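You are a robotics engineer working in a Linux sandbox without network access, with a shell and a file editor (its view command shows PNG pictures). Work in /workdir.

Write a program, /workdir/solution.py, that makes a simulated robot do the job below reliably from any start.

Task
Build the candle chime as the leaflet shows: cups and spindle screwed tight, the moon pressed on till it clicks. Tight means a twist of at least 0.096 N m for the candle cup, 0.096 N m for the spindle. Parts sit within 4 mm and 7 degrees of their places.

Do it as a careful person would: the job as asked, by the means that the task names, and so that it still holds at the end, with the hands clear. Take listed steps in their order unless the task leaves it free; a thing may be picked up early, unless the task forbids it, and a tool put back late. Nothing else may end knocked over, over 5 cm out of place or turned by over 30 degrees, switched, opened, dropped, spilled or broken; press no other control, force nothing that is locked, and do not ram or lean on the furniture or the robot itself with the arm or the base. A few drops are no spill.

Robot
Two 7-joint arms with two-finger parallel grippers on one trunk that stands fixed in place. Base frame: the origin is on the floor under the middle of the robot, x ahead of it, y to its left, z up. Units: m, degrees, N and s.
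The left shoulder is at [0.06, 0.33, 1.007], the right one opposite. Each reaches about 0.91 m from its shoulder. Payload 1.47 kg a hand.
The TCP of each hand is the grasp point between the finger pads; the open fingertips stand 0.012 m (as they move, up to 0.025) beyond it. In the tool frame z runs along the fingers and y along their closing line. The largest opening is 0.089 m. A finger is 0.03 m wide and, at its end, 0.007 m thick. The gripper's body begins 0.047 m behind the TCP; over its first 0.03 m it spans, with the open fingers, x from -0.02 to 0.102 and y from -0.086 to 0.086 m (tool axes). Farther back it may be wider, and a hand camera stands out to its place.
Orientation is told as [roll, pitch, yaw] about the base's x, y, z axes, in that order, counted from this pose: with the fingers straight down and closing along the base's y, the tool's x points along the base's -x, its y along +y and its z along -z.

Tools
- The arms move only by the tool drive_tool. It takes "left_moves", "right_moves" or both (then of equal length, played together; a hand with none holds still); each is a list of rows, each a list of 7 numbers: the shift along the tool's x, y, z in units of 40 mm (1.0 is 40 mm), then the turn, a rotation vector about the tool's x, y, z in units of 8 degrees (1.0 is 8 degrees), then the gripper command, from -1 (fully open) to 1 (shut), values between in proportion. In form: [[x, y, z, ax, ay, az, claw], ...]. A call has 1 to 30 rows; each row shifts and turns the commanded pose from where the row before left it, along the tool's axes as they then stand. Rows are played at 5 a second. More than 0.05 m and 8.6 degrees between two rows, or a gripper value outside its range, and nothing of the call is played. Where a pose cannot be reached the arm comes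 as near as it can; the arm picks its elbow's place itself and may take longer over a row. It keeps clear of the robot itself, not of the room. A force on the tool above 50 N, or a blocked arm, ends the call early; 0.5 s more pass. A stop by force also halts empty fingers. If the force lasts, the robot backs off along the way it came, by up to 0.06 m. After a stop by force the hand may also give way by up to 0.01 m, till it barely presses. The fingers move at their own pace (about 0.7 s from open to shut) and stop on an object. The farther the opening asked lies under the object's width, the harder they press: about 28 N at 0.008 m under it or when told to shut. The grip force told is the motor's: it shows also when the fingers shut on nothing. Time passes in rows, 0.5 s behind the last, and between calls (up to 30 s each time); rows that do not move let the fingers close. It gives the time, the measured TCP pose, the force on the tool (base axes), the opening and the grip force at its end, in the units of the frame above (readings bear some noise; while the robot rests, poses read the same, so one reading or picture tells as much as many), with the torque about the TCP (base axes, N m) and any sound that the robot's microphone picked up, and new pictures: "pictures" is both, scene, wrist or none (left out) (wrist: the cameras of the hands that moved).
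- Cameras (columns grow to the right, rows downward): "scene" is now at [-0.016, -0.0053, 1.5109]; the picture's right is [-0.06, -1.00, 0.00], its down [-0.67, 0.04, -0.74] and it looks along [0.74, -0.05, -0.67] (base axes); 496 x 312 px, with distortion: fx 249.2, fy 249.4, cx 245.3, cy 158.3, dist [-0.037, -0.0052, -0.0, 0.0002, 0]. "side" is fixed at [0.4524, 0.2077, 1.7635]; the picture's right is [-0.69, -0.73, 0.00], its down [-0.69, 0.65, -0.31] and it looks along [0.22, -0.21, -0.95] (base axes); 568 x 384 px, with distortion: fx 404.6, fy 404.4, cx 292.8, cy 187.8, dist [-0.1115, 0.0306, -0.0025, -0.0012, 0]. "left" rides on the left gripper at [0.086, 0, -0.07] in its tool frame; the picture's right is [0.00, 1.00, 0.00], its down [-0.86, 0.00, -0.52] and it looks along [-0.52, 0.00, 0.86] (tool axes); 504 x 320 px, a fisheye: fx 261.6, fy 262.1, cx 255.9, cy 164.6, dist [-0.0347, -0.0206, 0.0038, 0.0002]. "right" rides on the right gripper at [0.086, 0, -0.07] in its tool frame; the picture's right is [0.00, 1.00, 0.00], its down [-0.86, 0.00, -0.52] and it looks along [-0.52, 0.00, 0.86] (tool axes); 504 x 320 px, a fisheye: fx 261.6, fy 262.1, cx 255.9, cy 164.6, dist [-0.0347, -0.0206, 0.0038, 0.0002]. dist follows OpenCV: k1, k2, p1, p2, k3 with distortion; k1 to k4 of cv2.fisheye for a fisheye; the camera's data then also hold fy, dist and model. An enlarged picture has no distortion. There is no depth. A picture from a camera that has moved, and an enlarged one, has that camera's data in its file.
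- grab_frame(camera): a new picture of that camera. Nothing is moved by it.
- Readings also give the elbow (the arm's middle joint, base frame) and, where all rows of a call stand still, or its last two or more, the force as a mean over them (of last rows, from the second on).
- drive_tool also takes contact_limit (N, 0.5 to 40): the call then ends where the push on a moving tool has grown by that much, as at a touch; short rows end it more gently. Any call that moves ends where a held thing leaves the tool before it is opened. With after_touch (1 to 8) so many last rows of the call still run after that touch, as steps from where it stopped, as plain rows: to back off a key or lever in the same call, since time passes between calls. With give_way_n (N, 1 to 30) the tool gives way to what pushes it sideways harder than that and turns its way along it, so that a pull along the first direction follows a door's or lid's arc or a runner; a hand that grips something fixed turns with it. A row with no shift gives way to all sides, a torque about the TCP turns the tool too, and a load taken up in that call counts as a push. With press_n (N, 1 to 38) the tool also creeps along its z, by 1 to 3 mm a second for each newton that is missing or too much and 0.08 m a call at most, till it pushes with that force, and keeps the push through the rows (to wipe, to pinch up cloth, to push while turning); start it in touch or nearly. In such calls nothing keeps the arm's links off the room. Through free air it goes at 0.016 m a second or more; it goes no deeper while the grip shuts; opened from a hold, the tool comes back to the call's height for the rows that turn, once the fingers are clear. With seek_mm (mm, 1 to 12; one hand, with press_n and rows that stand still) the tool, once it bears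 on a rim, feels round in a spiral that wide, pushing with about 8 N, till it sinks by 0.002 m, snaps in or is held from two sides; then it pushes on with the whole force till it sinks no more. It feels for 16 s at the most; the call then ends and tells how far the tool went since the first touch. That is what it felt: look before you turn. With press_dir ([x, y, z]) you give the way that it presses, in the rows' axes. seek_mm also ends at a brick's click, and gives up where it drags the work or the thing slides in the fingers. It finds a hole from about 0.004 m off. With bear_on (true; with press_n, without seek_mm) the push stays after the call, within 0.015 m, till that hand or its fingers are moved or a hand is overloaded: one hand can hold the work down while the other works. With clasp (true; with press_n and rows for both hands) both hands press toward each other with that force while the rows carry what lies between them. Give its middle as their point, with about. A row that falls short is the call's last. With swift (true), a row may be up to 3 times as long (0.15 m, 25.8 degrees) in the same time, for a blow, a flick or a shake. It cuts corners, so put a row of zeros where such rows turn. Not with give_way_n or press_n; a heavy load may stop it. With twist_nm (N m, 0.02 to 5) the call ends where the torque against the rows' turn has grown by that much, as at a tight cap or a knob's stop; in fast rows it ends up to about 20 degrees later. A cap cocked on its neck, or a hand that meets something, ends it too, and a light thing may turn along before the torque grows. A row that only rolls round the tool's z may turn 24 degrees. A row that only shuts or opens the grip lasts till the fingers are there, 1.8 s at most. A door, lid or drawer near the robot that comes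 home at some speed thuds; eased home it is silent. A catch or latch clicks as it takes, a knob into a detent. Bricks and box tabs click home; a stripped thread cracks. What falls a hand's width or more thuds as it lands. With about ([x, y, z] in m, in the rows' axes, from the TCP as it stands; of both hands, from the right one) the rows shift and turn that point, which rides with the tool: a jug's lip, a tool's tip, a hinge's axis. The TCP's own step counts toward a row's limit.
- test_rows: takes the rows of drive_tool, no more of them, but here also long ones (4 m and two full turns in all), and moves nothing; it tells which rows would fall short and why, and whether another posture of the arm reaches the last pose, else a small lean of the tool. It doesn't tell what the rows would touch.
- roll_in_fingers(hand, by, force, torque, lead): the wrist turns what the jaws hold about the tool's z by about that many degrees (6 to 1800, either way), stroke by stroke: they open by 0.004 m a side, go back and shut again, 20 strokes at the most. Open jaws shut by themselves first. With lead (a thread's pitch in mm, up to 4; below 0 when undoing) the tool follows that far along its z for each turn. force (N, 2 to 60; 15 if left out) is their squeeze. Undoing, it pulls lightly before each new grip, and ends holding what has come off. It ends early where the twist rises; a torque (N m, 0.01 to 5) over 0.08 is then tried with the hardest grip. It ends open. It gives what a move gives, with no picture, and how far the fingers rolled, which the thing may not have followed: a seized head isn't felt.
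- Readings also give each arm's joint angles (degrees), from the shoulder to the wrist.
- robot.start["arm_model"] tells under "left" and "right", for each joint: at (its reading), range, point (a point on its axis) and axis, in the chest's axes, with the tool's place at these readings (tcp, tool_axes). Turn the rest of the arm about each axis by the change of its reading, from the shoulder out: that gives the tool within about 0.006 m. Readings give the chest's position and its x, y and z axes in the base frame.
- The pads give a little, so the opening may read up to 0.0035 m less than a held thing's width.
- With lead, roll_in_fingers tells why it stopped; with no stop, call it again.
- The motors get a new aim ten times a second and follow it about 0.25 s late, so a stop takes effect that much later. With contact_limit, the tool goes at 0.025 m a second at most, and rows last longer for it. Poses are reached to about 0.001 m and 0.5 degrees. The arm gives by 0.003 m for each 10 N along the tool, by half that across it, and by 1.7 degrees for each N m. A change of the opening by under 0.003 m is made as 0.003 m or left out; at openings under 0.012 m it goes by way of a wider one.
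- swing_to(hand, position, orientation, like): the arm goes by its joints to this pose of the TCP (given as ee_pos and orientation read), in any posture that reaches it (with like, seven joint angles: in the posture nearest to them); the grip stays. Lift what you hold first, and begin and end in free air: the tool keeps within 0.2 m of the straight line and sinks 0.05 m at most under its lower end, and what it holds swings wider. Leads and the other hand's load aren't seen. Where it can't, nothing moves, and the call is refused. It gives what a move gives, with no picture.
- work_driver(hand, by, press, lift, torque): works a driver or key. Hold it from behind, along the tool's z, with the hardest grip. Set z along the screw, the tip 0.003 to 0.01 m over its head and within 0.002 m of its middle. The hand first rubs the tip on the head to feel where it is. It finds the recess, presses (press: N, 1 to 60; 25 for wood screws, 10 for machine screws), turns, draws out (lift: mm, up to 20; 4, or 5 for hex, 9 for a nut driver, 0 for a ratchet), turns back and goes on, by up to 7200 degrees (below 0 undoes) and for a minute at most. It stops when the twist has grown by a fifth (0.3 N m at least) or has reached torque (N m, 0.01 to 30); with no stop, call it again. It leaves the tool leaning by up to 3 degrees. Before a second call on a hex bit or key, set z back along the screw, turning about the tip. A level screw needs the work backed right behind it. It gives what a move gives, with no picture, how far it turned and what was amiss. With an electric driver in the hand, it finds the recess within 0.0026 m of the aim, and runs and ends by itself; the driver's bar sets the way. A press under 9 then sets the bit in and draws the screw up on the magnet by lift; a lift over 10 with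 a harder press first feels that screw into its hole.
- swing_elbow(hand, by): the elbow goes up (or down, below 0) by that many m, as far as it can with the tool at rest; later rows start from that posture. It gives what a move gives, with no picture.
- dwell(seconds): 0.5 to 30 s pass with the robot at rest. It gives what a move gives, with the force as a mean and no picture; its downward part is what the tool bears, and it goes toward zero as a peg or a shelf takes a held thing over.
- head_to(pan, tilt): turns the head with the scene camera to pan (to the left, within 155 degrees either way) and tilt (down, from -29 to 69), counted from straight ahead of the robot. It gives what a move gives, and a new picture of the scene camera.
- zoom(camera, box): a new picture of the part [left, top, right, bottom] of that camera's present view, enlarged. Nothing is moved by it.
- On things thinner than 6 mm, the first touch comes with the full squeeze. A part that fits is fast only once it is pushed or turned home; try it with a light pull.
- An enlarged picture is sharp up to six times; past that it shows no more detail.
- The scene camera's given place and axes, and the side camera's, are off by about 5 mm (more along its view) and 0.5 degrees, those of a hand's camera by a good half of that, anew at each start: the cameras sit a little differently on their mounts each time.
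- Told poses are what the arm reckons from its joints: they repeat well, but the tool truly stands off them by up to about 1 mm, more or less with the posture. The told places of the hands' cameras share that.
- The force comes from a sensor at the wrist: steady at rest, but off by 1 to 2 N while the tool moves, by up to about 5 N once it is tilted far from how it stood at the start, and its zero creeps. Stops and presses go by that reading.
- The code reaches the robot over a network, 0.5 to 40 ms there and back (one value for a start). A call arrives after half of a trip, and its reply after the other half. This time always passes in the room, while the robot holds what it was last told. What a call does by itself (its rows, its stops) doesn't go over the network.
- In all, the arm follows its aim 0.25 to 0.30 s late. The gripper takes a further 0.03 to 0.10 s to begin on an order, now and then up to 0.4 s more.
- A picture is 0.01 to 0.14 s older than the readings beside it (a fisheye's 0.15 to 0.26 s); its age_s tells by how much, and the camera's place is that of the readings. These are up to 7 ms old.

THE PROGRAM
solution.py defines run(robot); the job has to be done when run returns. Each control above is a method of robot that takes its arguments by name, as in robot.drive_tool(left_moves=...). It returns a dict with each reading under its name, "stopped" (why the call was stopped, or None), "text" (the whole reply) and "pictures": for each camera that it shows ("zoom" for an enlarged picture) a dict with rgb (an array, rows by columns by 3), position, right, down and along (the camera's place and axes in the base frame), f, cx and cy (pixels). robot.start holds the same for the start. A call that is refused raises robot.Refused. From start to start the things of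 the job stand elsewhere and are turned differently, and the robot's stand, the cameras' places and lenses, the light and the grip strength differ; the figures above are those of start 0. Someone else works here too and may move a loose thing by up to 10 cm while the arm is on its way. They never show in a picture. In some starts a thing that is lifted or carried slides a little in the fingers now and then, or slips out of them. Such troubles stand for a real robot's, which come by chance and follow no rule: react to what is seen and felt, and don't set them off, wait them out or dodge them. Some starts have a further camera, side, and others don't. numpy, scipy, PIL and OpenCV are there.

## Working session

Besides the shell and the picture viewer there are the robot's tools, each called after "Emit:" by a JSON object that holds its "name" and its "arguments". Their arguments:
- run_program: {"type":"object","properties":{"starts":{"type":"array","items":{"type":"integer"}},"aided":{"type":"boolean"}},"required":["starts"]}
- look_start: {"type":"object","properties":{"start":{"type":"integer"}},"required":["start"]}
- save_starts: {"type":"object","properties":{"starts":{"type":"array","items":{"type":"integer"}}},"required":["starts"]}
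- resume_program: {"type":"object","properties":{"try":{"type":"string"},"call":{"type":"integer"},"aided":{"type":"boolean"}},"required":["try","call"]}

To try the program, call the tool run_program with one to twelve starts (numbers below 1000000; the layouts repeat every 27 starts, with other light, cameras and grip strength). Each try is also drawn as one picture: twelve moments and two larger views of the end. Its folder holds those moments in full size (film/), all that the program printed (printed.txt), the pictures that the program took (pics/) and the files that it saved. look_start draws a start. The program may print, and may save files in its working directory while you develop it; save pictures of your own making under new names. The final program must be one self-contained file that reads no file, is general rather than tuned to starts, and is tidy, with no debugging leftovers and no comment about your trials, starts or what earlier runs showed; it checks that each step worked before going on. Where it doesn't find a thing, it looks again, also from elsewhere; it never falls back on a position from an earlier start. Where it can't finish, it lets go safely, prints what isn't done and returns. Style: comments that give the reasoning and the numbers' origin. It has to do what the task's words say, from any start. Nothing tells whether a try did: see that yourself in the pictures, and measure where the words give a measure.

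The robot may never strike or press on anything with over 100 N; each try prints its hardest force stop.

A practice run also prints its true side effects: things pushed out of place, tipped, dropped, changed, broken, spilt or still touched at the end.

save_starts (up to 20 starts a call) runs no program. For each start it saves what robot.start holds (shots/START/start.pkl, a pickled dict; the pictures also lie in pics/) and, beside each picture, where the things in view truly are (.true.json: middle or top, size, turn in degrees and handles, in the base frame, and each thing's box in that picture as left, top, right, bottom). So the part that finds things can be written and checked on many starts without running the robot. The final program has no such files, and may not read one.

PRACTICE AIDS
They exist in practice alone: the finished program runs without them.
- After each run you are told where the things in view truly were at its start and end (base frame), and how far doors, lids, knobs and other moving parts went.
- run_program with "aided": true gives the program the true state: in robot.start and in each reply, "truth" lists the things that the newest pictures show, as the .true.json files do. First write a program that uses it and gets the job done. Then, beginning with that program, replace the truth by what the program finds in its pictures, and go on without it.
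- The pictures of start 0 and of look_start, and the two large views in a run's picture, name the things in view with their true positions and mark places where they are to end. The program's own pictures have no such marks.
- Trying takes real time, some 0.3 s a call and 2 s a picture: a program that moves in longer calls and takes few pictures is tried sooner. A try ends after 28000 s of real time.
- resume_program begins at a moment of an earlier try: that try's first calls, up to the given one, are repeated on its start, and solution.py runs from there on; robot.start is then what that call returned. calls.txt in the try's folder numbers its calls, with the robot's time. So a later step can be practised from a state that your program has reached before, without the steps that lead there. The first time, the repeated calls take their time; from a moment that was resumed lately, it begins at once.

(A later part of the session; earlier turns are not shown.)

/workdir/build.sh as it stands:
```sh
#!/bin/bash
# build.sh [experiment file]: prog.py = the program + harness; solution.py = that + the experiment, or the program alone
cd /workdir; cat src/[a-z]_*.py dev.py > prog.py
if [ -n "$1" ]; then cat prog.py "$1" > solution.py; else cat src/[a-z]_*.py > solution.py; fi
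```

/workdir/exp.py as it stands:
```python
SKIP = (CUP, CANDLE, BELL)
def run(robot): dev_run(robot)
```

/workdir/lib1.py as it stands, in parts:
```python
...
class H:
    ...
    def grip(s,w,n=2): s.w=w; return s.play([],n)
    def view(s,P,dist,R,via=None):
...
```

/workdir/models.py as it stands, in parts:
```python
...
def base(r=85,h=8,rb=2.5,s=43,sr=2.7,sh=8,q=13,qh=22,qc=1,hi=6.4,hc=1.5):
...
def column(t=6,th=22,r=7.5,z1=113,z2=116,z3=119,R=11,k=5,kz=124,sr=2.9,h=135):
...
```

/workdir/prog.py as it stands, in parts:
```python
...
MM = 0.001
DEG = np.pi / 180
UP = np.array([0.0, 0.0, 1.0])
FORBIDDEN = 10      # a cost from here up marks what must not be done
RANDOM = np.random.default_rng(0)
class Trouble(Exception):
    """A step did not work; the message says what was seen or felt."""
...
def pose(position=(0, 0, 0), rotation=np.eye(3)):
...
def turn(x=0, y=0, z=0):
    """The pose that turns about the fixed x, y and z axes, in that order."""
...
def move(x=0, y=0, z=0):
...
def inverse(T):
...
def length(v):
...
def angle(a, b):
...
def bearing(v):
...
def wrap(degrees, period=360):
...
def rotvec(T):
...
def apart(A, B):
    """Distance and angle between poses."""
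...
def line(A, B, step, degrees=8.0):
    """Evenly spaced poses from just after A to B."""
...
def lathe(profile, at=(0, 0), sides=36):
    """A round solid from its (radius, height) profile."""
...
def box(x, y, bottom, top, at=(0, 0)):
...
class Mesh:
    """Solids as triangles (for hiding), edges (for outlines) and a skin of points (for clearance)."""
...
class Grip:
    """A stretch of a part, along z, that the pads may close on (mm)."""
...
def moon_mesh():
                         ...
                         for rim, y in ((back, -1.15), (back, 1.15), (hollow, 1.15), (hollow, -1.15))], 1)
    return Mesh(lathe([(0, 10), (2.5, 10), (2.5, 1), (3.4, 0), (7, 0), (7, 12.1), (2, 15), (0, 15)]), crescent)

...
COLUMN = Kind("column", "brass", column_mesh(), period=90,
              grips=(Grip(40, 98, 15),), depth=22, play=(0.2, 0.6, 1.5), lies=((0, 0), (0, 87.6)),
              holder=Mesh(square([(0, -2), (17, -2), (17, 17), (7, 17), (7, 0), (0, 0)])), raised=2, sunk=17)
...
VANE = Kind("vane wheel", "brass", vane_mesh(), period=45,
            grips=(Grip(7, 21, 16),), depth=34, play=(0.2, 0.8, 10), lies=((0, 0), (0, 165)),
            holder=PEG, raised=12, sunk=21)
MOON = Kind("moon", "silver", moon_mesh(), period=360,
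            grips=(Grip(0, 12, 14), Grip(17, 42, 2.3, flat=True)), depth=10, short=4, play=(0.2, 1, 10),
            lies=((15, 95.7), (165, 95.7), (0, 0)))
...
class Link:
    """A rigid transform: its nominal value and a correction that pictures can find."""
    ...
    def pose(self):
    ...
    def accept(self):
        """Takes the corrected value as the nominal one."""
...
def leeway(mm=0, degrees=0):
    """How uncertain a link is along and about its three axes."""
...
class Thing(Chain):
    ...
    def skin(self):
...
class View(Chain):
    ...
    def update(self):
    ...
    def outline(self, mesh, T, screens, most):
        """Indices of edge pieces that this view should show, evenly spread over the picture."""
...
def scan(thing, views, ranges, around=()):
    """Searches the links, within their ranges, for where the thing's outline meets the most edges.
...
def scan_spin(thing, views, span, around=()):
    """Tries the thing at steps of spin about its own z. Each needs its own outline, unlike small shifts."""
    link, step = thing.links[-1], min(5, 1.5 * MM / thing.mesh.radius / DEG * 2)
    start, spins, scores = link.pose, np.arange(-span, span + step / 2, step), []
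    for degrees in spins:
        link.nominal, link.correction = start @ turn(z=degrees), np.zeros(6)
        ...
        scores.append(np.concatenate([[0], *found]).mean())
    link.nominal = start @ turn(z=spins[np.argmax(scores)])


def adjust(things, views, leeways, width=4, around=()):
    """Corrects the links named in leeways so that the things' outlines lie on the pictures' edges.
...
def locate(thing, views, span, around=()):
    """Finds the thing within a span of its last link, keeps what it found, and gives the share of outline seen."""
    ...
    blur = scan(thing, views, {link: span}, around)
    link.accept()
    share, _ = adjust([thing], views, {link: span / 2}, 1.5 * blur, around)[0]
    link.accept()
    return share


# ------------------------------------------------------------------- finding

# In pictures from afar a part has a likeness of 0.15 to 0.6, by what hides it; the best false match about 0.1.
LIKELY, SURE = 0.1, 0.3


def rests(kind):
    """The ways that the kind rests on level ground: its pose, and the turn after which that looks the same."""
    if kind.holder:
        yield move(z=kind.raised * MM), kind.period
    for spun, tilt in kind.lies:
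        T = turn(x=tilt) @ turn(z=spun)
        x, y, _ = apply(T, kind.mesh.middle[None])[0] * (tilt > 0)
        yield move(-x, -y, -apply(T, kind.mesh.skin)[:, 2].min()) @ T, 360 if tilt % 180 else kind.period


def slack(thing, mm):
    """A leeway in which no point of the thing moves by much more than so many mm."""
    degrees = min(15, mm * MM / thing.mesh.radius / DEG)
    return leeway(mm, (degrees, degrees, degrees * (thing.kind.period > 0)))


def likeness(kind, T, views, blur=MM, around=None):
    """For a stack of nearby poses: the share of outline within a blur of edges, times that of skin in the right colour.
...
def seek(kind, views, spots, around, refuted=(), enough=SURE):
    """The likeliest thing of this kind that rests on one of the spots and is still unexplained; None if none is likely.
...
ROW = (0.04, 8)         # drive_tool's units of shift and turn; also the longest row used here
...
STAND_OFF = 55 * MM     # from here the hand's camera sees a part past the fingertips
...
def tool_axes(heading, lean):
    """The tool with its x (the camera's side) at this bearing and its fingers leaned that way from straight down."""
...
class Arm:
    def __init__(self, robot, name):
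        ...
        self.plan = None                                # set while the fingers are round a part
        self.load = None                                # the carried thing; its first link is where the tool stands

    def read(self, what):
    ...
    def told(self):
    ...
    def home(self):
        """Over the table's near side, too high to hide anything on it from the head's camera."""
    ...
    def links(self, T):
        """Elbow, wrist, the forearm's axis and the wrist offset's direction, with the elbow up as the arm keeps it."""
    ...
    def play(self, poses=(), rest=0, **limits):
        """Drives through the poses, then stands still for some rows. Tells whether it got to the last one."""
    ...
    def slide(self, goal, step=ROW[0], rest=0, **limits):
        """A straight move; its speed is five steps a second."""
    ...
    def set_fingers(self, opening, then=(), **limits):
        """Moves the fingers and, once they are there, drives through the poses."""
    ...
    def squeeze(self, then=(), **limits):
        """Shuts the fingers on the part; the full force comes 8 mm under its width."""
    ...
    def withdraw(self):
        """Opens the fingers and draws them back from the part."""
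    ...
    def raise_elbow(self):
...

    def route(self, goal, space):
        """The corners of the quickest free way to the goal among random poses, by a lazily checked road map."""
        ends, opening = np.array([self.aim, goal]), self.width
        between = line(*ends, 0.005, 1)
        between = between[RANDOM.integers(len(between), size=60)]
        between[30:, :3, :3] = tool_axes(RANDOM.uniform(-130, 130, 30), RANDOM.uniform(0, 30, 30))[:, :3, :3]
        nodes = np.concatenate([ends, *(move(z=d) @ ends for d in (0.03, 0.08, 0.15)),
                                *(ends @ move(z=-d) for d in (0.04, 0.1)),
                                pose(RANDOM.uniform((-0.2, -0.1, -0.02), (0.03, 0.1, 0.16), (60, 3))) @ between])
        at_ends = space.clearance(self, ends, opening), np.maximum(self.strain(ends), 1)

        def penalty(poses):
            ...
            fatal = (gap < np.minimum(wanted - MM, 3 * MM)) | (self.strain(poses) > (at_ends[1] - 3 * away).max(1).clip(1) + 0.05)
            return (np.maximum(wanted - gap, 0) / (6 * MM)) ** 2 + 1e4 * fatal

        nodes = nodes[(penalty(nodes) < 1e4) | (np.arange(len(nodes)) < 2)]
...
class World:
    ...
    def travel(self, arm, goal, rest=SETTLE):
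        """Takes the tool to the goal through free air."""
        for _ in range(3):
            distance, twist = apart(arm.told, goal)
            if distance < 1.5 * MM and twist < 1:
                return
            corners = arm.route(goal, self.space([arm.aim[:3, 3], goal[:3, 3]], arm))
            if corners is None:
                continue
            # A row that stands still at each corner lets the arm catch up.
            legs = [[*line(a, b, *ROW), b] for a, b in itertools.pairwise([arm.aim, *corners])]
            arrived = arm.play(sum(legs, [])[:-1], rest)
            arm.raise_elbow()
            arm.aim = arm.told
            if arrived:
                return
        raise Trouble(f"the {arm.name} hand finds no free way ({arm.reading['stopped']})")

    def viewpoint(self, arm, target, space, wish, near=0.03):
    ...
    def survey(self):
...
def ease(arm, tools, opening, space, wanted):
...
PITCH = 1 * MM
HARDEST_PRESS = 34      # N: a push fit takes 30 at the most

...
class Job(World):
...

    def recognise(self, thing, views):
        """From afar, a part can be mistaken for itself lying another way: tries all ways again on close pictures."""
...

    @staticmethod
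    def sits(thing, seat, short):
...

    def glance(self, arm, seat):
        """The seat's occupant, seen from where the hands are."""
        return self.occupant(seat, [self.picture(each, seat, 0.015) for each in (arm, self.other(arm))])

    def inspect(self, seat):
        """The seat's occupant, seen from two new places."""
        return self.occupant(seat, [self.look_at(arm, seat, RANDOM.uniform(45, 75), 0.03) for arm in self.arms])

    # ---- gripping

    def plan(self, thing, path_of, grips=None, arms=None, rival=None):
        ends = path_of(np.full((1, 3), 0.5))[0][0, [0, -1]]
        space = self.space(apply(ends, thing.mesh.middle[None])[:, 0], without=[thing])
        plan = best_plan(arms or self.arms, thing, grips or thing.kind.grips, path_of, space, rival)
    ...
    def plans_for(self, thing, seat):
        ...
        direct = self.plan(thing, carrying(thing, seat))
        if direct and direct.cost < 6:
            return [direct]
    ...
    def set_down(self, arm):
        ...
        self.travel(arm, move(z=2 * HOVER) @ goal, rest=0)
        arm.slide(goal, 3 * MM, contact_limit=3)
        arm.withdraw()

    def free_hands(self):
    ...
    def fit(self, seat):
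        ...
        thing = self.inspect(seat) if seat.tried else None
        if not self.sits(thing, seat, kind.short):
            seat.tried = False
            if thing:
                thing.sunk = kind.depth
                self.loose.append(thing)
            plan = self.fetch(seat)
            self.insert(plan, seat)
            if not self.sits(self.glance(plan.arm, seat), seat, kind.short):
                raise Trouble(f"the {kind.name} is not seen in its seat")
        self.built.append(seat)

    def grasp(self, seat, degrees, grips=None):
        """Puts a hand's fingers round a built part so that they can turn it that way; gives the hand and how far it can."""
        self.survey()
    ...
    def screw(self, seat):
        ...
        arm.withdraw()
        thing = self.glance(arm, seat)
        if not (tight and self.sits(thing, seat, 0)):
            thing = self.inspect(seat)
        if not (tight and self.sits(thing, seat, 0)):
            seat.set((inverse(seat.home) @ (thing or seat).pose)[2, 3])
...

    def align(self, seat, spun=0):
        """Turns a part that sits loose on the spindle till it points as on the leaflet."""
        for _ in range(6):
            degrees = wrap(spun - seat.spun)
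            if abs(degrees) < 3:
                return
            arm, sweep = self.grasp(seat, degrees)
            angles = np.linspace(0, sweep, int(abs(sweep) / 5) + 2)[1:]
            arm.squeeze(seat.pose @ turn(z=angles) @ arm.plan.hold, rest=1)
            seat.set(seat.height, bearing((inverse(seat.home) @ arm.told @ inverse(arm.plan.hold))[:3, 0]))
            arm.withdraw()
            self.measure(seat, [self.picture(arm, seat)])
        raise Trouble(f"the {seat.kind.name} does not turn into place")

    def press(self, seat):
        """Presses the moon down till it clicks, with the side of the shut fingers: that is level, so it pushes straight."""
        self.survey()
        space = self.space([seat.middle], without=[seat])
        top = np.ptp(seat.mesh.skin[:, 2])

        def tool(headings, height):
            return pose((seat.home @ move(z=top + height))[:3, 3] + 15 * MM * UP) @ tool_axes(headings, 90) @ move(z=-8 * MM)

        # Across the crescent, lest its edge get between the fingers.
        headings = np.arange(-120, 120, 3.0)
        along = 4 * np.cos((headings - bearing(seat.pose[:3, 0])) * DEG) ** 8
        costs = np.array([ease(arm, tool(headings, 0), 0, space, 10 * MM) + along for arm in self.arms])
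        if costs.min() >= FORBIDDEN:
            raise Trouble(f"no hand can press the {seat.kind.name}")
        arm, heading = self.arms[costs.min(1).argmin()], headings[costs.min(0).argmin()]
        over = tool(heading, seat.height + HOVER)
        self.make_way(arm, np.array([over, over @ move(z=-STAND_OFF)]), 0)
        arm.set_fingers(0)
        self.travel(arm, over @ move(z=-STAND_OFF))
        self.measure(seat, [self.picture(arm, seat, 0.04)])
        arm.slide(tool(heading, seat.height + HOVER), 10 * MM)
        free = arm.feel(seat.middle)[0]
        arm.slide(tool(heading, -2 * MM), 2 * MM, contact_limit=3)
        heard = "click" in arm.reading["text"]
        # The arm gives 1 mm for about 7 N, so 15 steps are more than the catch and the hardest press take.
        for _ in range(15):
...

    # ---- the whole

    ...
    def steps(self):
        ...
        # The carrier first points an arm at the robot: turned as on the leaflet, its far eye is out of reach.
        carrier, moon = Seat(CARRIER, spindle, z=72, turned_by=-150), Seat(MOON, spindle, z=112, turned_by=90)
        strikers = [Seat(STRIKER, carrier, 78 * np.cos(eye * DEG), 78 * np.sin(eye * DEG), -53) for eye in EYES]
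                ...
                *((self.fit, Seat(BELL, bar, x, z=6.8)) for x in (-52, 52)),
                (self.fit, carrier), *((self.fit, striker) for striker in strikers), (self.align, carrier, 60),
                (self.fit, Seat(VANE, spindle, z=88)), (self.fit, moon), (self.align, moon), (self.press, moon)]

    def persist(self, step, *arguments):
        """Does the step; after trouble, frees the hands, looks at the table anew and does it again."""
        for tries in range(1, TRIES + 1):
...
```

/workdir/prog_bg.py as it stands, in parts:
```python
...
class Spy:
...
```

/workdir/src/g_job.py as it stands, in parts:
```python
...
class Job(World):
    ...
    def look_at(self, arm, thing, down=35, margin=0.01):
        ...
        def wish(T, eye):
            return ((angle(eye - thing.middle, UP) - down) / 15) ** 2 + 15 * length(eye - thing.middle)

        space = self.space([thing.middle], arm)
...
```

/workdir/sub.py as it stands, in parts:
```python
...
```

```bash
cd /workdir; python - <<'E'
from sub import *
sub('src/b_kit.py',
("grips=(Grip(40, 98, 15),), depth=22, play=(0.2, 0.6, 1.5)","grips=(Grip(40, 98, 15),), depth=22, play=(0.2, 0.8, 1.5)"),
("depth=10, short=4, play=(0.2, 1, 10)","depth=12, short=3.5, play=(0.2, 1, 10)"),
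("lathe([(0, 10), (2.5, 10), (2.5, 1), (3.4, 0)","lathe([(0, 12), (2.5, 12), (2.5, 1), (3.4, 0)"))
sub('src/c_vision.py',
('''    link.accept()
    return share


# ------------------------------------------------------------------- finding
''','''    link.accept()
    return share


def slack(thing, mm):
    """A leeway in which no point of the thing moves by much more than so many mm."""
    degrees = min(15, mm * MM / thing.mesh.radius / DEG)
    return leeway(mm, (degrees, degrees, degrees * (thing.kind.period > 0)))


def pinpoint(thing, views, around):
    """Locates a part that is known to about 4 mm, whatever its spin: from afar, a square foot hardly shows that."""
    share = locate(thing, views, slack(thing, 4), around)
    if thing.kind.period and abs(scan_spin(thing, views, thing.kind.period / 2, around)) > 0:
        share = locate(thing, views, slack(thing, 4), around)
    return share


def evidence(things, views, around):
    """How much the pictures speak for the things: their outline points on edges, less the 42 % that clutter can give."""
    return sum((share - 0.42) * count for share, count in adjust(things, views, {things[0].links[0]: leeway()}, 1.5, around))


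# ------------------------------------------------------------------- finding
'''),
('''def slack(thing, mm):
    """A leeway in which no point of the thing moves by much more than so many mm."""
    degrees = min(15, mm * MM / thing.mesh.radius / DEG)
    return leeway(mm, (degrees, degrees, degrees * (thing.kind.period > 0)))


def likeness''','def likeness'),
('''    """Tries the thing at steps of spin about its own z. Each needs its own outline, unlike small shifts."""
    link, step = thing.links[-1], min(5, 1.5 * MM / thing.mesh.radius / DEG * 2)
    start, spins, scores = link.pose, np.arange(-span, span + step / 2, step), []
''','''    """Turns the thing about its own z to where it fits best, and gives that turn. Each step needs its own outline."""
    link, step = thing.links[-1], min(5, 3 * MM / length(thing.mesh.skin[:, :2]).max() / DEG)
    start, spins, scores = link.pose, step * np.arange(-(span // step), span // step + 1), []
'''),
('''    link.nominal = start @ turn(z=spins[np.argmax(scores)])
''','''    link.nominal = start @ turn(z=spins[np.argmax(scores)])
    return spins[np.argmax(scores)]
'''))
sub('src/d_arm.py',
('''        self.load = None                                # the carried''','''        self.trail = self.aim[None]                     # the corners of its last way through free air
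        self.load = None                                # the carried'''),
('''    def route(self, goal, space):
        """The corners of the quickest free way to the goal among random poses, by a lazily checked road map."""
        ends, opening = np.array([self.aim, goal]), self.width
        between = line(*ends, 0.005, 1)
        between = between[RANDOM.integers(len(between), size=60)]
        between[30:, :3, :3] = tool_axes(RANDOM.uniform(-130, 130, 30), RANDOM.uniform(0, 30, 30))[:, :3, :3]
        nodes = np.concatenate([ends, *(move(z=d) @ ends for d in (0.03, 0.08, 0.15)),
                                *(ends @ move(z=-d) for d in (0.04, 0.1)),
                                pose(RANDOM.uniform((-0.2, -0.1, -0.02), (0.03, 0.1, 0.16), (60, 3))) @ between])
''','''    def route(self, goal, space, count):
        """The corners of the quickest free way to the goal among so many random poses, by a lazily checked road map."""
        ends, opening = np.array([self.aim, goal]), self.width
        between = line(*ends, 0.005, 1)
        between = between[RANDOM.integers(len(between), size=count)]
        between[1::3, :3, :3] = tool_axes(*RANDOM.uniform((-130, 0), (130, 30), (count // 3, 2)).T)[:, :3, :3]
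        between[2::3] = between[2::3] @ turn(*RANDOM.normal(0, 30, (3, count // 3)))
        nodes = np.concatenate([ends, self.trail, *(move(z=d) @ ends for d in (0.03, 0.08, 0.15)),
                                *(ends @ move(z=-d) for d in (0.04, 0.1)),
                                pose(RANDOM.uniform((-0.2, -0.1, -0.02), (0.03, 0.1, 0.16), (count, 3))) @ between])
'''),
('''            return (np.maximum(wanted - gap, 0) / (6 * MM)) ** 2 + 1e4 * fatal
''','''            # A load stays over the table and low, so that a slip is a short fall onto the mat.
            risk = np.maximum(min(*ends[:, 0, 3], self.home[0, 3]) - poses[:, 0, 3], 0) + np.maximum(poses[:, 2, 3] - ends[:, 2, 3].max(), 0) / 4
            return (np.maximum(wanted - gap, 0) / (6 * MM)) ** 2 + bool(self.load) * (risk / 0.02) ** 2 + 1e4 * fatal
'''))
sub('src/e_world.py',
('''        """Takes the tool to the goal through free air."""
        for _ in range(3):
''','''        """Takes the tool to the goal through free air. If the other arm bars the way, that goes home first."""
        other = self.other(arm)
        for count in (60, 120, 120, 240):
'''),
('''            corners = arm.route(goal, self.space([arm.aim[:3, 3], goal[:3, 3]], arm))
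            if corners is None:
                continue
            # A row that stands still at each corner lets the arm catch up.
            legs = [[*line(a, b, *ROW), b] for a, b in itertools.pairwise([arm.aim, *corners])]
            arrived = arm.play(sum(legs, [])[:-1], rest)
            arm.raise_elbow()
            arm.aim = arm.told
            if arrived:
                return
        raise Trouble(f"the {arm.name} hand finds no free way ({arm.reading['stopped']})")
''','''            if self.drive(arm, goal, count, rest):
                return
            note(self.robot, 'no way', arm.name, count, arm.reading['stopped'])
            if count > 60 and not other.plan and apart(other.aim, other.home)[0] > 0.01:
                self.drive(other, other.home, count, 0)
        raise Trouble(f"the {arm.name} hand finds no free way ({arm.reading['stopped']})")

    def drive(self, arm, goal, count, rest):
        """Searches a way among so many poses and follows it; tells whether the tool got to the goal."""
        corners = arm.route(goal, self.space([arm.aim[:3, 3], goal[:3, 3]], arm), count)
        if corners is None:
            return False
        arm.trail = np.array([arm.aim, *corners])
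        # A row that stands still at each corner lets the arm catch up.
        arrived = arm.play([T for a, b in itertools.pairwise(arm.trail) for T in (*line(a, b, *ROW), b)][:-1], rest)
        arm.raise_elbow()
        arm.aim = arm.told
        return arrived
'''))
between('src/g_job.py','    def recognise(self','    @staticmethod','''    def besides(self, *things):
        return [other for other in self.things if other not in things]

    def stack(self, top):
        """A built part, all that it stands on, and what stands on it."""
        return [self.base, *(seat for seat in self.built if seat.links[-1] in top.links or seat.parent is top)]

    def recognise(self, thing, views):
        """From afar, a part can be mistaken for itself lying another way: tries all ways again on close pictures."""
        others, spots = self.besides(thing), self.spots(0.003)
        locate(thing, views, slack(thing, 4), others)
        rival = seek(thing.kind, views, spots[length((spots - thing.middle)[:, :2]) < 0.025], others, enough=1)
        was = likeness(thing.kind, thing.pose[None], views, around=others)[0]
        note(self.robot, 'recognise', thing.kind.name, round(was, 2), thing.pose[:3, 2], *((round(rival.score, 2), rival.pose[:3, 2]) if rival else ()))
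        if rival and likeness(thing.kind, rival.pose[None], views, around=others)[0] > 1.2 * was:
            thing.links = rival.links
        self.refind(thing, views)

    def refind(self, thing, views):
        """Corrects a loose thing's pose by close pictures."""
        share = pinpoint(thing, views, self.besides(thing))
        note(self.robot, 'refind', thing.kind.name, round(share, 2), thing.middle / MM, 'tilt', round(angle(thing.pose[:3, 2], UP), 1), 'yaw', round(bearing(thing.pose[:3, 0])), views=views, things=[thing])
        if share < SEEN:
            self.loose.remove(thing)
            self.refuted.append(thing)
            raise Trouble(f"the {thing.kind.name} is no longer where it was seen")

    def find_load(self, arm, views):
        """Finds how the part truly sits between the fingers, and gives the leeways of that."""
        load = arm.load
        load.links[0] = next(view for view in views if arm.camera.mount in view.links).links[0]
        free_to_spin = bool(load.kind.period) and not arm.plan.grip.flat and not arm.plan.grip.at
        # The pads hold it in their middle and along their plane; it can slide and turn in that plane.
        for mm, degrees in ((3, 8), (15, 30)):
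            slips = {load.links[1]: leeway((mm, 0.3, mm), (1, degrees, 1)), load.links[2]: leeway(0, (0, 0, 4 * free_to_spin))}
            blur = scan(load, views, slips, self.things)
            share = adjust([load], views, slips, 1.5 * blur, self.things)[0][0]
            if free_to_spin:
                scan_spin(load, views, min(45, load.kind.period / 2), self.things)
            if share > 0.5:
                break
        return slips

    def measure(self, top, views, holder=None):
        """Corrects the poses of a built part and its stack, and of the holder's load, by close pictures.

        The first view's hand counts as standing where it is told, so that the result is good for that hand's moves.
        """
        stack, held = self.stack(top) if top else [], [holder.load] if holder else []
        leeways = {seat.links[-1]: leeway((side, side, 0.5), (tilt, tilt, spun))
                   for seat in stack[1:] for side, tilt, spun in [seat.kind.play]}
        leeways[self.base.links[0]] = leeway((2, 2, 0.5), (0.1, 0.1, 1))
        leeways.update({view.links[0]: 1.5 * POSE_ERROR for view in views[1:]})
        leeways.update(self.find_load(holder, views) if holder else {})
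        for searched in (False, True):
            shares, counts = np.transpose(adjust(stack + held, views, leeways, 8, self.besides(*stack)))
            share = np.average(shares[:len(stack)], weights=counts[:len(stack)] + 1e-9) if stack else 1
            if share > 0.5 or searched:
                break
            # The base may have been pushed, and the column may lean by its 2.3 degrees of play.
            ranges = {seat.links[-1]: leeway(0, (2.5, 2.5, 0)) for seat in stack if seat.kind is COLUMN}
            scan(stack[counts[:len(stack)].argmax()], views, {self.base.links[0]: leeway((3, 3, 0)), **ranges}, self.besides(*stack))
        self.base.links[0].accept()
        note(self.robot, 'measure', 'SEARCHED' * searched, {t.kind.name[:4]: (round(float(s), 2), int(n)) for t, s, n in zip(stack + held, shares, counts) if n}, 'base', self.base.pose[:3, 3] / MM, round(bearing(self.base.pose[:3, 0]), 1), *[('lean', (t.pose[:2, 2] / DEG).round(1)) for t in stack if t.kind is COLUMN], *[('held', (l.links[1].correction / leeway(1, 1)).round(1), round(float(bearing((l.links[1].nominal @ l.links[2].pose @ holder.plan.hold)[:3, 0])), 1)) for l in held], 'obs', [(v.links[0].correction[:3] / MM).round(1) for v in views[1:]], views=views, things=stack + held)
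        if share < SEEN:
            raise Trouble(f"the {top.kind.name} is no longer where it was seen")
        if held and shares[-1] < SEEN:
            raise Trouble(f"the {held[0].kind.name} is not seen between the fingers")

    def occupant(self, seat, views):
        """The part that the pictures show in the seat, home or part of the way; None if an empty seat fits them better."""
        self.measure(seat.parent, views)
        stack = [thing for thing in self.stack(seat.parent) if thing is not seat]
        best, most = None, evidence(stack, views, self.besides(seat, *stack))
        empty = most
        for height in (seat.height, *np.arange(0, seat.kind.depth + 4, 6) * MM):
            thing = Thing(seat.kind, [Link(seat.pose @ move(z=height - seat.height))])
            share = pinpoint(thing, views, self.besides(seat))
            weight = evidence([*stack, thing], views, self.besides(seat, *stack))
            if weight > most:
                best, most, kept = thing, weight, share
                if share > 0.6:
                    break
        off = inverse(seat.home) @ (best or seat).pose
        note(self.robot, 'check', seat.kind.name, best and round(kept, 2), 'evidence', round(most - empty), off[:3, 3] / MM, rotvec(off) / DEG, views=views, things=[best or seat])
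        return best

''')
sub('src/g_job.py',
('''    def glance(self, arm, seat):
        """The seat's occupant, seen from where the hands are."""
        return self.occupant(seat, [self.picture(each, seat, 0.015) for each in (arm, self.other(arm))])

    def inspect(self, seat):
        """The seat's occupant, seen from two new places."""
        return self.occupant(seat, [self.look_at(arm, seat, RANDOM.uniform(45, 75), 0.03) for arm in self.arms])
''','''    def inspect(self, seat):
        """The seat's occupant, seen from two new places."""
        return self.occupant(seat, [self.look_at(arm, seat, RANDOM.uniform(45, 75), 0.03) for arm in self.arms])

    def check(self, arm, seat, short):
        """The seat's occupant, seen from where the hands are; if it doesn't seem to sit there, from new places."""
        thing = self.occupant(seat, [self.picture(each, seat, 0.015) for each in (arm, self.other(arm))])
        return thing if self.sits(thing, seat, short) else self.inspect(seat)
'''),
('''        if direct and direct.cost < 6:''','''        if direct and direct.cost < 4.5:'''),
('''        arm.slide(goal, 3 * MM, contact_limit=3)
        arm.withdraw()
''','''        arm.slide(move(z=-4 * MM) @ goal, 2 * MM, contact_limit=3)
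        arm.withdraw()
'''),
('''        if not self.sits(thing, seat, kind.short):
            seat.tried = False
            if thing:
                thing.sunk = kind.depth
                self.loose.append(thing)
            plan = self.fetch(seat)
            self.insert(plan, seat)
            if not self.sits(self.glance(plan.arm, seat), seat, kind.short):
                raise Trouble(f"the {kind.name} is not seen in its seat")
        self.built.append(seat)
''','''        if not self.sits(thing, seat, kind.short):
            if thing:
                thing.sunk = kind.depth
                self.loose.append(thing)
            plan = self.fetch(seat)
            self.insert(plan, seat)
            thing = self.check(plan.arm, seat, kind.short)
            if not self.sits(thing, seat, kind.short):
                raise Trouble(f"the {kind.name} is not seen in its seat")
        if kind.play[2] > 5:    # it is free to spin
            seat.set(seat.height, wrap(bearing((inverse(seat.home) @ thing.pose)[:3, 0]), kind.period))
        self.built.append(seat)
'''),
('''        thing = self.glance(arm, seat)
        if not (tight and self.sits(thing, seat, 0)):
            thing = self.inspect(seat)
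''','''        thing = self.check(arm, seat, 0)
'''))
between('src/g_job.py','    def align(self','    # ---- the whole','''    def align(self, seat, spun=0):
        """Turns a part that is free to spin till it points as on the leaflet, to about half of the 7 degrees allowed."""
        self.measure(seat, [self.look_at(self.nearest_first(seat)[0], seat)])
        for _ in range(6):
            degrees = wrap(spun - seat.spun, seat.kind.period)
            if abs(degrees) < 3.5:
                return
            arm, sweep = self.grasp(seat, degrees)
            angles = np.linspace(0, sweep, int(abs(sweep) / 5) + 2)[1:]
            arm.squeeze(seat.pose @ turn(z=angles) @ arm.plan.hold, rest=1)
            seat.set(seat.height, bearing((inverse(seat.home) @ arm.told @ inverse(arm.plan.hold))[:3, 0]))
            arm.withdraw()
            self.measure(seat, [self.picture(arm, seat)])
        raise Trouble(f"the {seat.kind.name} does not turn into place")

    def press(self, seat):
        """Presses the moon down till it clicks, with the side of the shut fingers: that is level, so it pushes straight."""
        self.survey()
        space = self.space([seat.middle], without=[seat])
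        top = np.ptp(seat.mesh.skin[:, 2])

        def tool(headings, height):
            return pose((seat.home @ move(z=top + height))[:3, 3] + 15 * MM * UP) @ tool_axes(headings, 90) @ move(z=-8 * MM)

        # Across the crescent, lest its edge get between the fingers.
        headings = np.arange(-120, 120, 3.0)
        along = 4 * np.cos((headings - bearing(seat.pose[:3, 0])) * DEG) ** 8
        costs = np.array([ease(arm, tool(headings, 0), 0, space, 10 * MM) + along for arm in self.arms])
        if costs.min() >= FORBIDDEN:
            raise Trouble(f"no hand can press the {seat.kind.name}")
        arm, heading = self.arms[costs.min(1).argmin()], headings[costs.min(0).argmin()]
        # The shut fingers would hide it, so it is measured beforehand.
        self.measure(seat, [self.look_at(arm, seat, 60, 0.03)])
        over = tool(heading, seat.height + HOVER)
        self.make_way(arm, np.array([over, over @ move(z=-STAND_OFF)]), 0)
        arm.set_fingers(0)
        self.travel(arm, over, rest=0)
        if arm.slide(tool(heading, -3 * MM), 2 * MM, contact_limit=3):
            arm.slide(over, 5 * MM)
            raise Trouble(f"the fingers do not meet the {seat.kind.name}")
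        note(self.robot, 'touch', arm.told[:3, 3] / MM, (arm.told[2, 3] - tool(heading, 0)[2, 3]) / MM)
        for force in PRESSES:
            arm.play(rest=12, press_n=force, press_dir=[-1, 0, 0])
            note(self.robot, 'press', force, arm.told[:3, 3] / MM, arm.read('force'), [l for l in arm.reading['text'].split('\\n') if not l.startswith(('truth', 'left_', 'right_', 'chest', 'head p'))], [k for k in arm.reading if not k.startswith(('left_', 'right_'))])
            clicked = "click" in arm.reading["text"]
            if clicked:
                break
        # Straight up and well clear, since a drag on the moon would leave the column leaning.
        arm.aim = arm.told
        arm.slide(move(z=2 * HOVER) @ arm.aim, 3 * MM, rest=1)
        if clicked:
            seat.set(0, seat.spun)
        if not (self.sits(self.inspect(seat), seat, 0) and clicked):
            raise Trouble(f"the {seat.kind.name} does not click")

    def straighten(self, top):
        """Stands the column upright by the topmost part: once pushed to the end of its play, it stays leaning."""
        for _ in range(3):
            whole = Thing(None, self.base.links, Mesh(box(50, 50, 0, 280)))
            self.measure(top, [self.look_at(arm, whole, 60) for arm in self.arms])
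            off = (self.base.pose - top.pose)[:3, 3] * (1, 1, 0)
            note(self.robot, 'straighten', off / MM)
            if length(off) < 3 * MM:
                return
            arm, _ = self.grasp(top, 1)
            arm.squeeze(line(arm.aim, pose((self.base.pose - top.pose)[:3, 3] * (1, 1, 0)) @ arm.aim, MM), rest=2)
            arm.withdraw()
            top.parent.parent.set(0, top.parent.parent.spun)
        raise Trouble("the column stays leaning")

''')
sub('src/g_job.py',
("HARDEST_PRESS = 34      # N: a push fit takes 30 at the most","PRESSES = (12, 18, 24, 30, 36)      # N: a push fit takes from 6 to 30"),
("Seat(MOON, spindle, z=112, turned_by=90)","Seat(MOON, spindle, z=110, turned_by=90)"),
('''                (self.fit, carrier), *((self.fit, striker) for striker in strikers), (self.align, carrier, 60),
                (self.fit, Seat(VANE, spindle, z=88)), (self.fit, moon), (self.align, moon), (self.press, moon)]
''','''                (self.fit, carrier), *((self.fit, striker) for striker in strikers),
                (self.align, carrier, 60), *((self.align, striker) for striker in strikers),
                (self.fit, Seat(VANE, spindle, z=88)),
                (self.fit, moon), (self.align, moon), (self.press, moon), (self.straighten, moon)]
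'''))
E
./build.sh exp.py; cat > k1.py <<'E'
from prog import *
import prog,sys,time
prog.note=lambda r,*a,**k: print('  ',*a)
for f in sys.argv[1:]:
    job,views,things=load(f); print(f,[t.kind.name for t in things]); t0=time.time()
    t=things[-1]
    if isinstance(t,Thing) and len(things)==1 and len(views)==2 and not (t in job.loose):
        # a check: the seat is in the newest checkpoint before it
        import glob,os
        n=int(f[-7:-3]); c=max((g for g in glob.glob(os.path.dirname(f)+'/c*.pk') if int(g[:-3].rsplit('_',1)[1])<n),key=lambda g:int(g[:-3].rsplit('_',1)[1]))
        j2,steps=load(c); s=steps[0][1]
        par=job.base if s.parent is j2.base else job.built[j2.built.index(s.parent)]
        seat=job.built[j2.built.index(s)] if s in j2.built else Seat(s.kind,par); seat.place=s.place
        seat.set(s.kind.short*MM*(s not in j2.built),0)
        job.occupant(seat,views)
    elif t in job.loose: job.refind(t,views)
    else:
        h=[a for a in job.arms if a.load][0]; job.measure(things[-2],views,h)
    print('   %.1fs'%(time.time()-t0))
E
export OMP_NUM_THREADS=1; python k1.py runs/023_start2/m00{40,51,68}.pk runs/023_start2/m0105.pk runs/023_start0/m0{040,051,122,126,255,355}.pk runs/023_start1/m03{18,22}.pk 2>&1 | cut -c1-260
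```

```text
runs/023_start2/m0040.pk ['column']
   refind column 0.71 [667.26 270.63 817.88] tilt 0.9 yaw 90
   0.3s
runs/023_start2/m0051.pk ['base', 'column']
   measure  {'base': (0.79, 662), 'colu': (0.75, 575)} base [691.43   9.43 748.93] -0.0 ('held', array([ 0.4,  0. ,  2.5, -0. ,  1.2,  0.1]), -32.0) obs [array([ 0.4,  0.8, -0.3])]
   0.9s
runs/023_start2/m0068.pk ['base', 'column']
   measure  {'base': (0.79, 674), 'colu': (0.79, 670)} base [691.68   9.34 748.94] -0.1 ('held', array([0.4, 0.1, 2.6, 0.3, 0.6, 0.1]), -32.0) obs [array([ 0.6,  0.7, -0.4])]
   0.9s
runs/023_start2/m0105.pk ['column']
   measure  {'base': (0.79, 876)} base [691.95  10.3  748.78] 0.1 obs [array([0.2, 0.1, 0.7])]
   check column None evidence 0 [0. 0. 0.] [0. 0. 0.]
   5.1s
runs/023_start0/m0040.pk ['column']
   refind column 0.74 [665.95 219.31 817.8 ] tilt 1.0 yaw 90
   0.3s
runs/023_start0/m0051.pk ['base', 'column']
   measure  {'base': (0.79, 651), 'colu': (0.76, 555)} base [691.68 -40.45 748.92] -0.2 ('held', array([-1.1, -0.4,  0.4, -0.4,  0.1, -0.3]), -18.0) obs [array([0.1, 0.3, 0.2])]
   0.8s
runs/023_start0/m0122.pk ['spindle']
   measure  {'base': (0.82, 577), 'colu': (0.57, 254), 'bell': (0.68, 750)} base [692.31 -40.43 749.5 ] 0.3 ('lean', array([0.1, 0.2])) obs [array([ 1. ,  0.4, -0.3])]
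   check spindle 0.73 evidence 193 [ 0.11 -0.03  6.65] [ 0.09 -0.32  0.  ]
   0.6s
runs/023_start0/m0126.pk ['spindle']
   measure  {'base': (0.82, 200), 'colu': (0.66, 213), 'bell': (0.77, 541)} base [691.69 -40.52 749.32] -1.0 ('lean', array([0. , 0.5])) obs [array([-0.3, -0.3,  0.2])]
   check spindle 0.85 evidence 205 [-0.02  0.15  6.44] [ 0.52  0.02 -0.  ]
   0.6s
runs/023_start0/m0255.pk ['striker']
   measure  {'base': (0.82, 325), 'colu': (0.7, 61), 'spin': (0.82, 149), 'star': (0.7, 614)} base [692.76 -39.99 749.2 ] -0.0 ('lean', array([-0. , -0.1])) obs [array([ 0.4,  0.2, -0.7])]
   check striker 0.71 evidence 175 [-1.11 -0.23  0.21] [-0.1   0.74  0.24]
   1.2s
runs/023_start0/m0355.pk ['moon']
   measure  {'base': (0.96, 35), 'colu': (0.61, 4), 'spin': (0.37, 174), 'star': (0.67, 165), 'vane': (0.74, 819)} base [692.23 -41.83 750.53] 0.3 ('lean', array([0. , 0.1])) obs [array([-0.7, -1.2, -0.4])]
   check moon 0.76 evidence 222 [-0.07  0.12  0.9 ] [ 0.14 -0.17 -0.42]
   2.1s
runs/023_start1/m0318.pk ['moon']
   measure  {'base': (0.9, 103), 'spin': (0.31, 153), 'star': (0.72, 196), 'vane': (0.73, 739)} base [691.15 -39.58 749.41] 0.4 ('lean', array([ 0.2, -0.1])) obs [array([ 0.3, -0.3, -0.2])]
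   check moon 0.67 evidence 178 [ 0.91 -0.03  1.07] [ -1.3   -1.83 -48.43]
   2.3s
runs/023_start1/m0322.pk ['moon']
   measure  {'base': (0.99, 34), 'colu': (0.59, 18), 'spin': (0.46, 206), 'star': (0.64, 170), 'vane': (0.8, 826)} base [691.41 -40.48 749.83] 0.4 ('lean', array([0.4, 0. ])) obs [array([ 0.1, -0.5, -0.4])]
   check moon 0.77 evidence 233 [0.2  0.36 1.64] [ -0.41  -0.5  -48.3 ]
   2.2s
```

```bash
cd /workdir; python - <<'E'
from sub import *
sub('src/g_job.py',
("    def straighten(self, top):","    def straighten(self, top, column):"),
('''        for _ in range(3):
            whole = Thing(None, self.base.links, Mesh(box(50, 50, 0, 280)))
''','''        whole = Thing(None, self.base.links, Mesh(box(10, 10, 0, 280)))
        for _ in range(3):
'''),
("top.parent.parent.set(0, top.parent.parent.spun)","column.set(0, column.spun)"),
("(self.straighten, moon)]","(self.straighten, moon, column)]"),
('''            return ((angle(eye - thing.middle, UP) - down) / 15) ** 2 + 15 * length(eye - thing.middle)
''','''            sight = eye - thing.middle
            return ((angle(sight, UP) - down) / 15) ** 2 + 15 * abs(length(sight) - 2.2 * thing.mesh.radius)
'''))
E
echo 'def run(robot): dev_run(robot)' > exp.py; ./build.sh exp.py; python -c "import solution"
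```

```text
(no output)
```

Emit:
{"name": "run_program", "arguments": {"starts": [3,4,12,13], "aided": true}}

```text
start 3: the program ran to its end; ended at 2819 s after 1188 calls; force stops 0; side effects: none; picture: runs/024_start3/film.png
truly, at the start (base frame, m): chime candle middle [0.587, 0.29, 0.798], turned -90.0 degrees; chime candle middle [0.637, 0.29, 0.798], turned -90.0 degrees; chime candle middle [0.687, 0.29, 0.798], turned -90.0 degrees; chime candle middle [0.737, 0.29, 0.798], turned -90.0 degrees; chime column middle [0.667, 0.22, 0.819], turned -90.0 degrees; bell bar middle [0.837, -0.04, 0.776], turned -90.0 degrees; dome bell middle [0.529, -0.159, 0.755], turned -119.0 degrees; dome bell middle [0.616, -0.206, 0.757], turned 116.0 degrees; star carrier middle [0.782, -0.255, 0.769], turned -90.0 degrees; star striker middle [0.582, -0.375, 0.8], turned -105.0 degrees; star striker middle [0.642, -0.375, 0.8], turned -85.0 degrees; star striker middle [0.702, -0.375, 0.8], turned -65.0 degrees; vane wheel middle [0.792, 0.2, 0.771], turned -90.0 degrees; candle cup middle [0.55, 0.321, 0.764], turned 88.0 degrees; candle cup middle [0.729, 0.115, 0.764], turned 1.0 degrees; candle cup middle [0.515, -0.051, 0.755], turned 57.0 degrees
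truly, at the end (base frame, m): chime candle middle [0.734, 0.003, 0.818], turned 177.0 degrees; chime candle middle [0.735, -0.083, 0.818], turned -94.0 degrees; chime candle middle [0.648, 0.002, 0.818], turned -107.0 degrees; chime candle middle [0.649, -0.084, 0.818], turned -38.0 degrees; chime column middle [0.691, -0.041, 0.825], turned -179.0 degrees; bell bar middle [0.691, -0.041, 0.894], turned -90.0 degrees; dome bell middle [0.691, 0.012, 0.893], turned 161.0 degrees; dome bell middle [0.691, -0.093, 0.893], turned 120.0 degrees; star carrier middle [0.71, -0.047, 0.962], turned -109.0 degrees; star striker middle [0.632, -0.092, 0.95], turned -48.0 degrees; star striker middle [0.765, -0.067, 0.95], turned -51.0 degrees; star striker middle [0.677, 0.037, 0.95], turned -49.0 degrees; vane wheel middle [0.691, -0.041, 0.981], turned -90.0 degrees; candle cup middle [0.649, -0.084, 0.773], turned 172.0 degrees; candle cup middle [0.734, 0.003, 0.773], turned 23.0 degrees; candle cup middle [0.735, -0.083, 0.773], turned -58.0 degrees
call 481 the candle does not go into its seat: trying again
call 542 the left hand finds no free way (None): trying again
call 904 the right hand finds no free way (None): trying again
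call 950 the right hand finds no free way (None): trying again
call 987 the right hand finds no free way (None): trying again
call 1064 the moon does not click: trying again
call 1095 the moon does not click: trying again
call 1126 the moon does not click: trying again
call 1157 the moon does not click: trying again
call 1188 Traceback (most recent call last):
  File "solution.py", line 2219, in dev_run
    job.persist(getattr(job, steps[0][0]), *steps[0][1:]); steps.pop(0)
    ~~~~~~~~~~~^^^^^^^^^^^^^^^^^^^^^^^^^^^^^^^^^^^^^^^^^^
  File "solution.py", line 2125, in persist
    return step(*arguments)
  File "solution.py", line 2077, in press
    raise Trouble(f"the {seat.kind.name} does not click")
<run_path>.Trouble: the moon does not click

built 19 t 2819.0 calls 1188 wall 4073

start 4: the program ran to its end; ended at 2490 s after 1081 calls; force stops 0; side effects: none; picture: runs/024_start4/film.png
truly, at the start (base frame, m): chime candle middle [0.587, 0.29, 0.798], turned -90.0 degrees; chime candle middle [0.637, 0.29, 0.798], turned -90.0 degrees; chime candle middle [0.687, 0.29, 0.798], turned -90.0 degrees; chime candle middle [0.737, 0.29, 0.798], turned -90.0 degrees; chime column middle [0.667, 0.22, 0.819], turned -90.0 degrees; bell bar middle [0.837, -0.04, 0.776], turned -90.0 degrees; dome bell middle [0.663, 0.148, 0.757], turned -35.0 degrees; dome bell middle [0.507, 0.042, 0.748], turned -58.0 degrees; star carrier middle [0.782, -0.255, 0.769], turned -90.0 degrees; star striker middle [0.582, -0.375, 0.8], turned -105.0 degrees; star striker middle [0.642, -0.375, 0.8], turned -85.0 degrees; vane wheel middle [0.792, 0.2, 0.771], turned -90.0 degrees; candle cup middle [0.544, 0.401, 0.755], turned -112.0 degrees; candle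 cup middle [0.516, 0.132, 0.755], turned 96.0 degrees; candle cup middle [0.66, -0.222, 0.764], turned -100.0 degrees; candle cup middle [0.509, -0.156, 0.755], turned 97.0 degrees
truly, at the end (base frame, m): chime candle middle [0.737, -0.003, 0.818], turned -130.0 degrees; chime candle middle [0.731, -0.09, 0.818], turned 26.0 degrees; chime candle middle [0.652, 0.004, 0.818], turned -63.0 degrees; chime candle middle [0.645, -0.082, 0.818], turned -97.0 degrees; chime column middle [0.691, -0.043, 0.825], turned 175.0 degrees; bell bar middle [0.691, -0.043, 0.894], turned -95.0 degrees; dome bell middle [0.694, 0.009, 0.893], turned -143.0 degrees; dome bell middle [0.687, -0.094, 0.893], turned -125.0 degrees; star carrier middle [0.71, -0.044, 0.962], turned -94.0 degrees; star striker middle [0.646, -0.107, 0.95], turned -34.0 degrees; star striker middle [0.768, -0.048, 0.95], turned 145.0 degrees; star striker middle [0.656, 0.027, 0.95], turned -34.0 degrees; vane wheel middle [0.691, -0.043, 0.981], turned -48.0 degrees; candle cup middle [0.645, -0.082, 0.773], turned -39.0 degrees; candle cup middle [0.652, 0.003, 0.773], turned -141.0 degrees; candle cup middle [0.737, -0.004, 0.773], turned -25.0 degrees
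call 49 the cup has left the fingers: trying again
call 184 the fingers shut to 28 mm instead of 21: trying again
call 541 the left hand finds no free way (None): trying again
call 626 the candle does not go into its seat: trying again
call 956 the moon does not click: trying again
call 988 the moon does not click: trying again
call 1019 the moon does not click: trying again
call 1050 the moon does not click: trying again
call 1081 Traceback (most recent call last):
  File "solution.py", line 2219, in dev_run
    job.persist(getattr(job, steps[0][0]), *steps[0][1:]); steps.pop(0)
    ~~~~~~~~~~~^^^^^^^^^^^^^^^^^^^^^^^^^^^^^^^^^^^^^^^^^^
  File "solution.py", line 2125, in persist
    return step(*arguments)
  File "solution.py", line 2077, in press
    raise Trouble(f"the {seat.kind.name} does not click")
<run_path>.Trouble: the moon does not click

built 19 t 2489.6 calls 1081 wall 3502

start 12: the program ran to its end; ended at 1608 s after 701 calls; force stops 0; side effects: none; picture: runs/024_start12/film.png
truly, at the start (base frame, m): chime candle middle [0.587, 0.34, 0.798], turned -90.0 degrees; chime candle middle [0.637, 0.34, 0.798], turned -90.0 degrees; chime candle middle [0.687, 0.34, 0.798], turned -90.0 degrees; chime candle middle [0.737, 0.34, 0.798], turned -90.0 degrees; chime column middle [0.667, 0.27, 0.819], turned -90.0 degrees; bell bar middle [0.837, 0.01, 0.776], turned -90.0 degrees; dome bell middle [0.569, 0.164, 0.757], turned -120.0 degrees; dome bell middle [0.521, -0.16, 0.753], turned 151.0 degrees; star carrier middle [0.782, -0.205, 0.769], turned -90.0 degrees; star striker middle [0.582, -0.325, 0.8], turned -105.0 degrees; star striker middle [0.642, -0.325, 0.8], turned -85.0 degrees; star striker middle [0.702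, -0.325, 0.8], turned -65.0 degrees; vane wheel middle [0.792, 0.25, 0.771], turned -90.0 degrees; candle cup middle [0.79, 0.344, 0.764], turned 44.0 degrees; candle cup middle [0.516, 0.033, 0.755], turned -100.0 degrees; candle cup middle [0.66, -0.124, 0.764], turned -170.0 degrees
truly, at the end (base frame, m): chime candle middle [0.711, 0.071, 0.763], turned 8.0 degrees; chime candle middle [0.633, 0.384, 0.798], turned -91.0 degrees; chime candle middle [0.683, 0.385, 0.798], turned -98.0 degrees; chime candle middle [0.733, 0.385, 0.798], turned -81.0 degrees; chime column middle [0.691, 0.054, 0.825], turned 1.0 degrees; bell bar middle [0.69, 0.054, 0.894], turned -91.0 degrees; dome bell middle [0.566, 0.207, 0.757], turned -119.0 degrees; dome bell middle [0.518, -0.141, 0.748], turned -163.0 degrees; star carrier middle [0.782, -0.16, 0.769], turned -90.0 degrees; star striker middle [0.584, -0.282, 0.8], turned -105.0 degrees; star striker middle [0.644, -0.281, 0.8], turned -85.0 degrees; star striker middle [0.703, -0.281, 0.8], turned -65.0 degrees; vane wheel middle [0.789, 0.295, 0.771], turned -90.0 degrees; candle cup middle [0.647, 0.097, 0.773], turned -17.0 degrees; candle cup middle [0.734, 0.012, 0.773], turned -2.0 degrees; candle cup middle [0.733, 0.098, 0.773], turned -92.0 degrees
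call 170 the cup does not go into its seat: trying again
call 196 the cup is no longer where it was seen: trying again
call 682 the cup is no longer where it was seen: trying again
call 687 the cup is no longer where it was seen: trying again
call 693 the cup is no longer where it was seen: trying again
call 697 the cup is no longer where it was seen: trying again
call 701 step(*arguments)
  File "solution.py", line 1951, in fit
    thing = self.inspect(seat) if seat.tried else None
            ~~~~~~~~~~~~^^^^^^
  File "solution.py", line 1732, in inspect
    return self.occupant(seat, [self.look_at(arm, seat, RANDOM.uniform(45, 75), 0.03) for arm in self.arms])
           ~~~~~~~~~~~~~^^^^^^^^^^^^^^^^^^^^^^^^^^^^^^^^^^^^^^^^^^^^^^^^^^^^^^^^^^^^^^^^^^^^^^^^^^^^^^^^^^^^
  File "solution.py", line 1705, in occupant
    self.measure(seat.parent, views)
    ~~~~~~~~~~~~^^^^^^^^^^^^^^^^^^^^
  File "solution.py", line 1699, in measure
    raise Trouble(f"the {top.kind.name} is no longer where it was seen")
<run_path>.Trouble: the cup is no longer where it was seen

built 7 t 1607.5 calls 701 wall 2160

start 13: the program ran to its end; ended at 2272 s after 937 calls; force stops 0; side effects: none; picture: runs/024_start13/film.png
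truly, at the start (base frame, m): chime candle middle [0.587, 0.19, 0.798], turned -90.0 degrees; chime candle middle [0.637, 0.19, 0.798], turned -90.0 degrees; chime candle middle [0.687, 0.19, 0.798], turned -90.0 degrees; chime candle middle [0.737, 0.19, 0.798], turned -90.0 degrees; chime column middle [0.667, 0.12, 0.819], turned -90.0 degrees; bell bar middle [0.837, -0.14, 0.776], turned -90.0 degrees; dome bell middle [0.688, 0.045, 0.757], turned 26.0 degrees; dome bell middle [0.515, -0.255, 0.748], turned -150.0 degrees; star carrier middle [0.782, -0.355, 0.769], turned -90.0 degrees; star striker middle [0.582, -0.475, 0.8], turned -105.0 degrees; star striker middle [0.642, -0.475, 0.8], turned -85.0 degrees; vane wheel middle [0.792, 0.1, 0.771], turned -90.0 degrees; candle cup middle [0.706, 0.236, 0.764], turned 33.0 degrees; candle cup middle [0.507, -0.061, 0.755], turned 140.0 degrees; candle cup middle [0.6, -0.39, 0.764], turned 51.0 degrees; candle cup middle [0.503, -0.395, 0.753], turned 95.0 degrees
truly, at the end (base frame, m): chime candle middle [0.736, -0.097, 0.818], turned -116.0 degrees; chime candle middle [0.734, -0.182, 0.818], turned -25.0 degrees; chime candle middle [0.649, -0.095, 0.818], turned -155.0 degrees; chime candle middle [0.649, -0.182, 0.818], turned -159.0 degrees; chime column middle [0.692, -0.139, 0.825], turned 180.0 degrees; bell bar middle [0.692, -0.138, 0.894], turned -91.0 degrees; dome bell middle [0.694, -0.086, 0.893], turned 44.0 degrees; dome bell middle [0.691, -0.19, 0.893], turned 91.0 degrees; star carrier middle [0.712, -0.138, 0.962], turned -90.0 degrees; star striker middle [0.653, -0.207, 0.95], turned -29.0 degrees; star striker middle [0.769, -0.138, 0.95], turned 149.0 degrees; star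 striker middle [0.652, -0.072, 0.95], turned -28.0 degrees; vane wheel middle [0.692, -0.138, 0.981], turned -88.0 degrees; candle cup middle [0.649, -0.181, 0.773], turned 87.0 degrees; candle cup middle [0.736, -0.096, 0.773], turned -151.0 degrees; candle cup middle [0.735, -0.182, 0.773], turned 108.0 degrees
call 812 the moon does not click: trying again
call 844 the moon does not click: trying again
call 875 the moon does not click: trying again
call 907 the moon does not click: trying again
call 937 Traceback (most recent call last):
  File "solution.py", line 2219, in dev_run
    job.persist(getattr(job, steps[0][0]), *steps[0][1:]); steps.pop(0)
    ~~~~~~~~~~~^^^^^^^^^^^^^^^^^^^^^^^^^^^^^^^^^^^^^^^^^^
  File "solution.py", line 2125, in persist
    return step(*arguments)
  File "solution.py", line 2077, in press
    raise Trouble(f"the {seat.kind.name} does not click")
<run_path>.Trouble: the moon does not click

built 19 t 2271.5 calls 937 wall 3306
```

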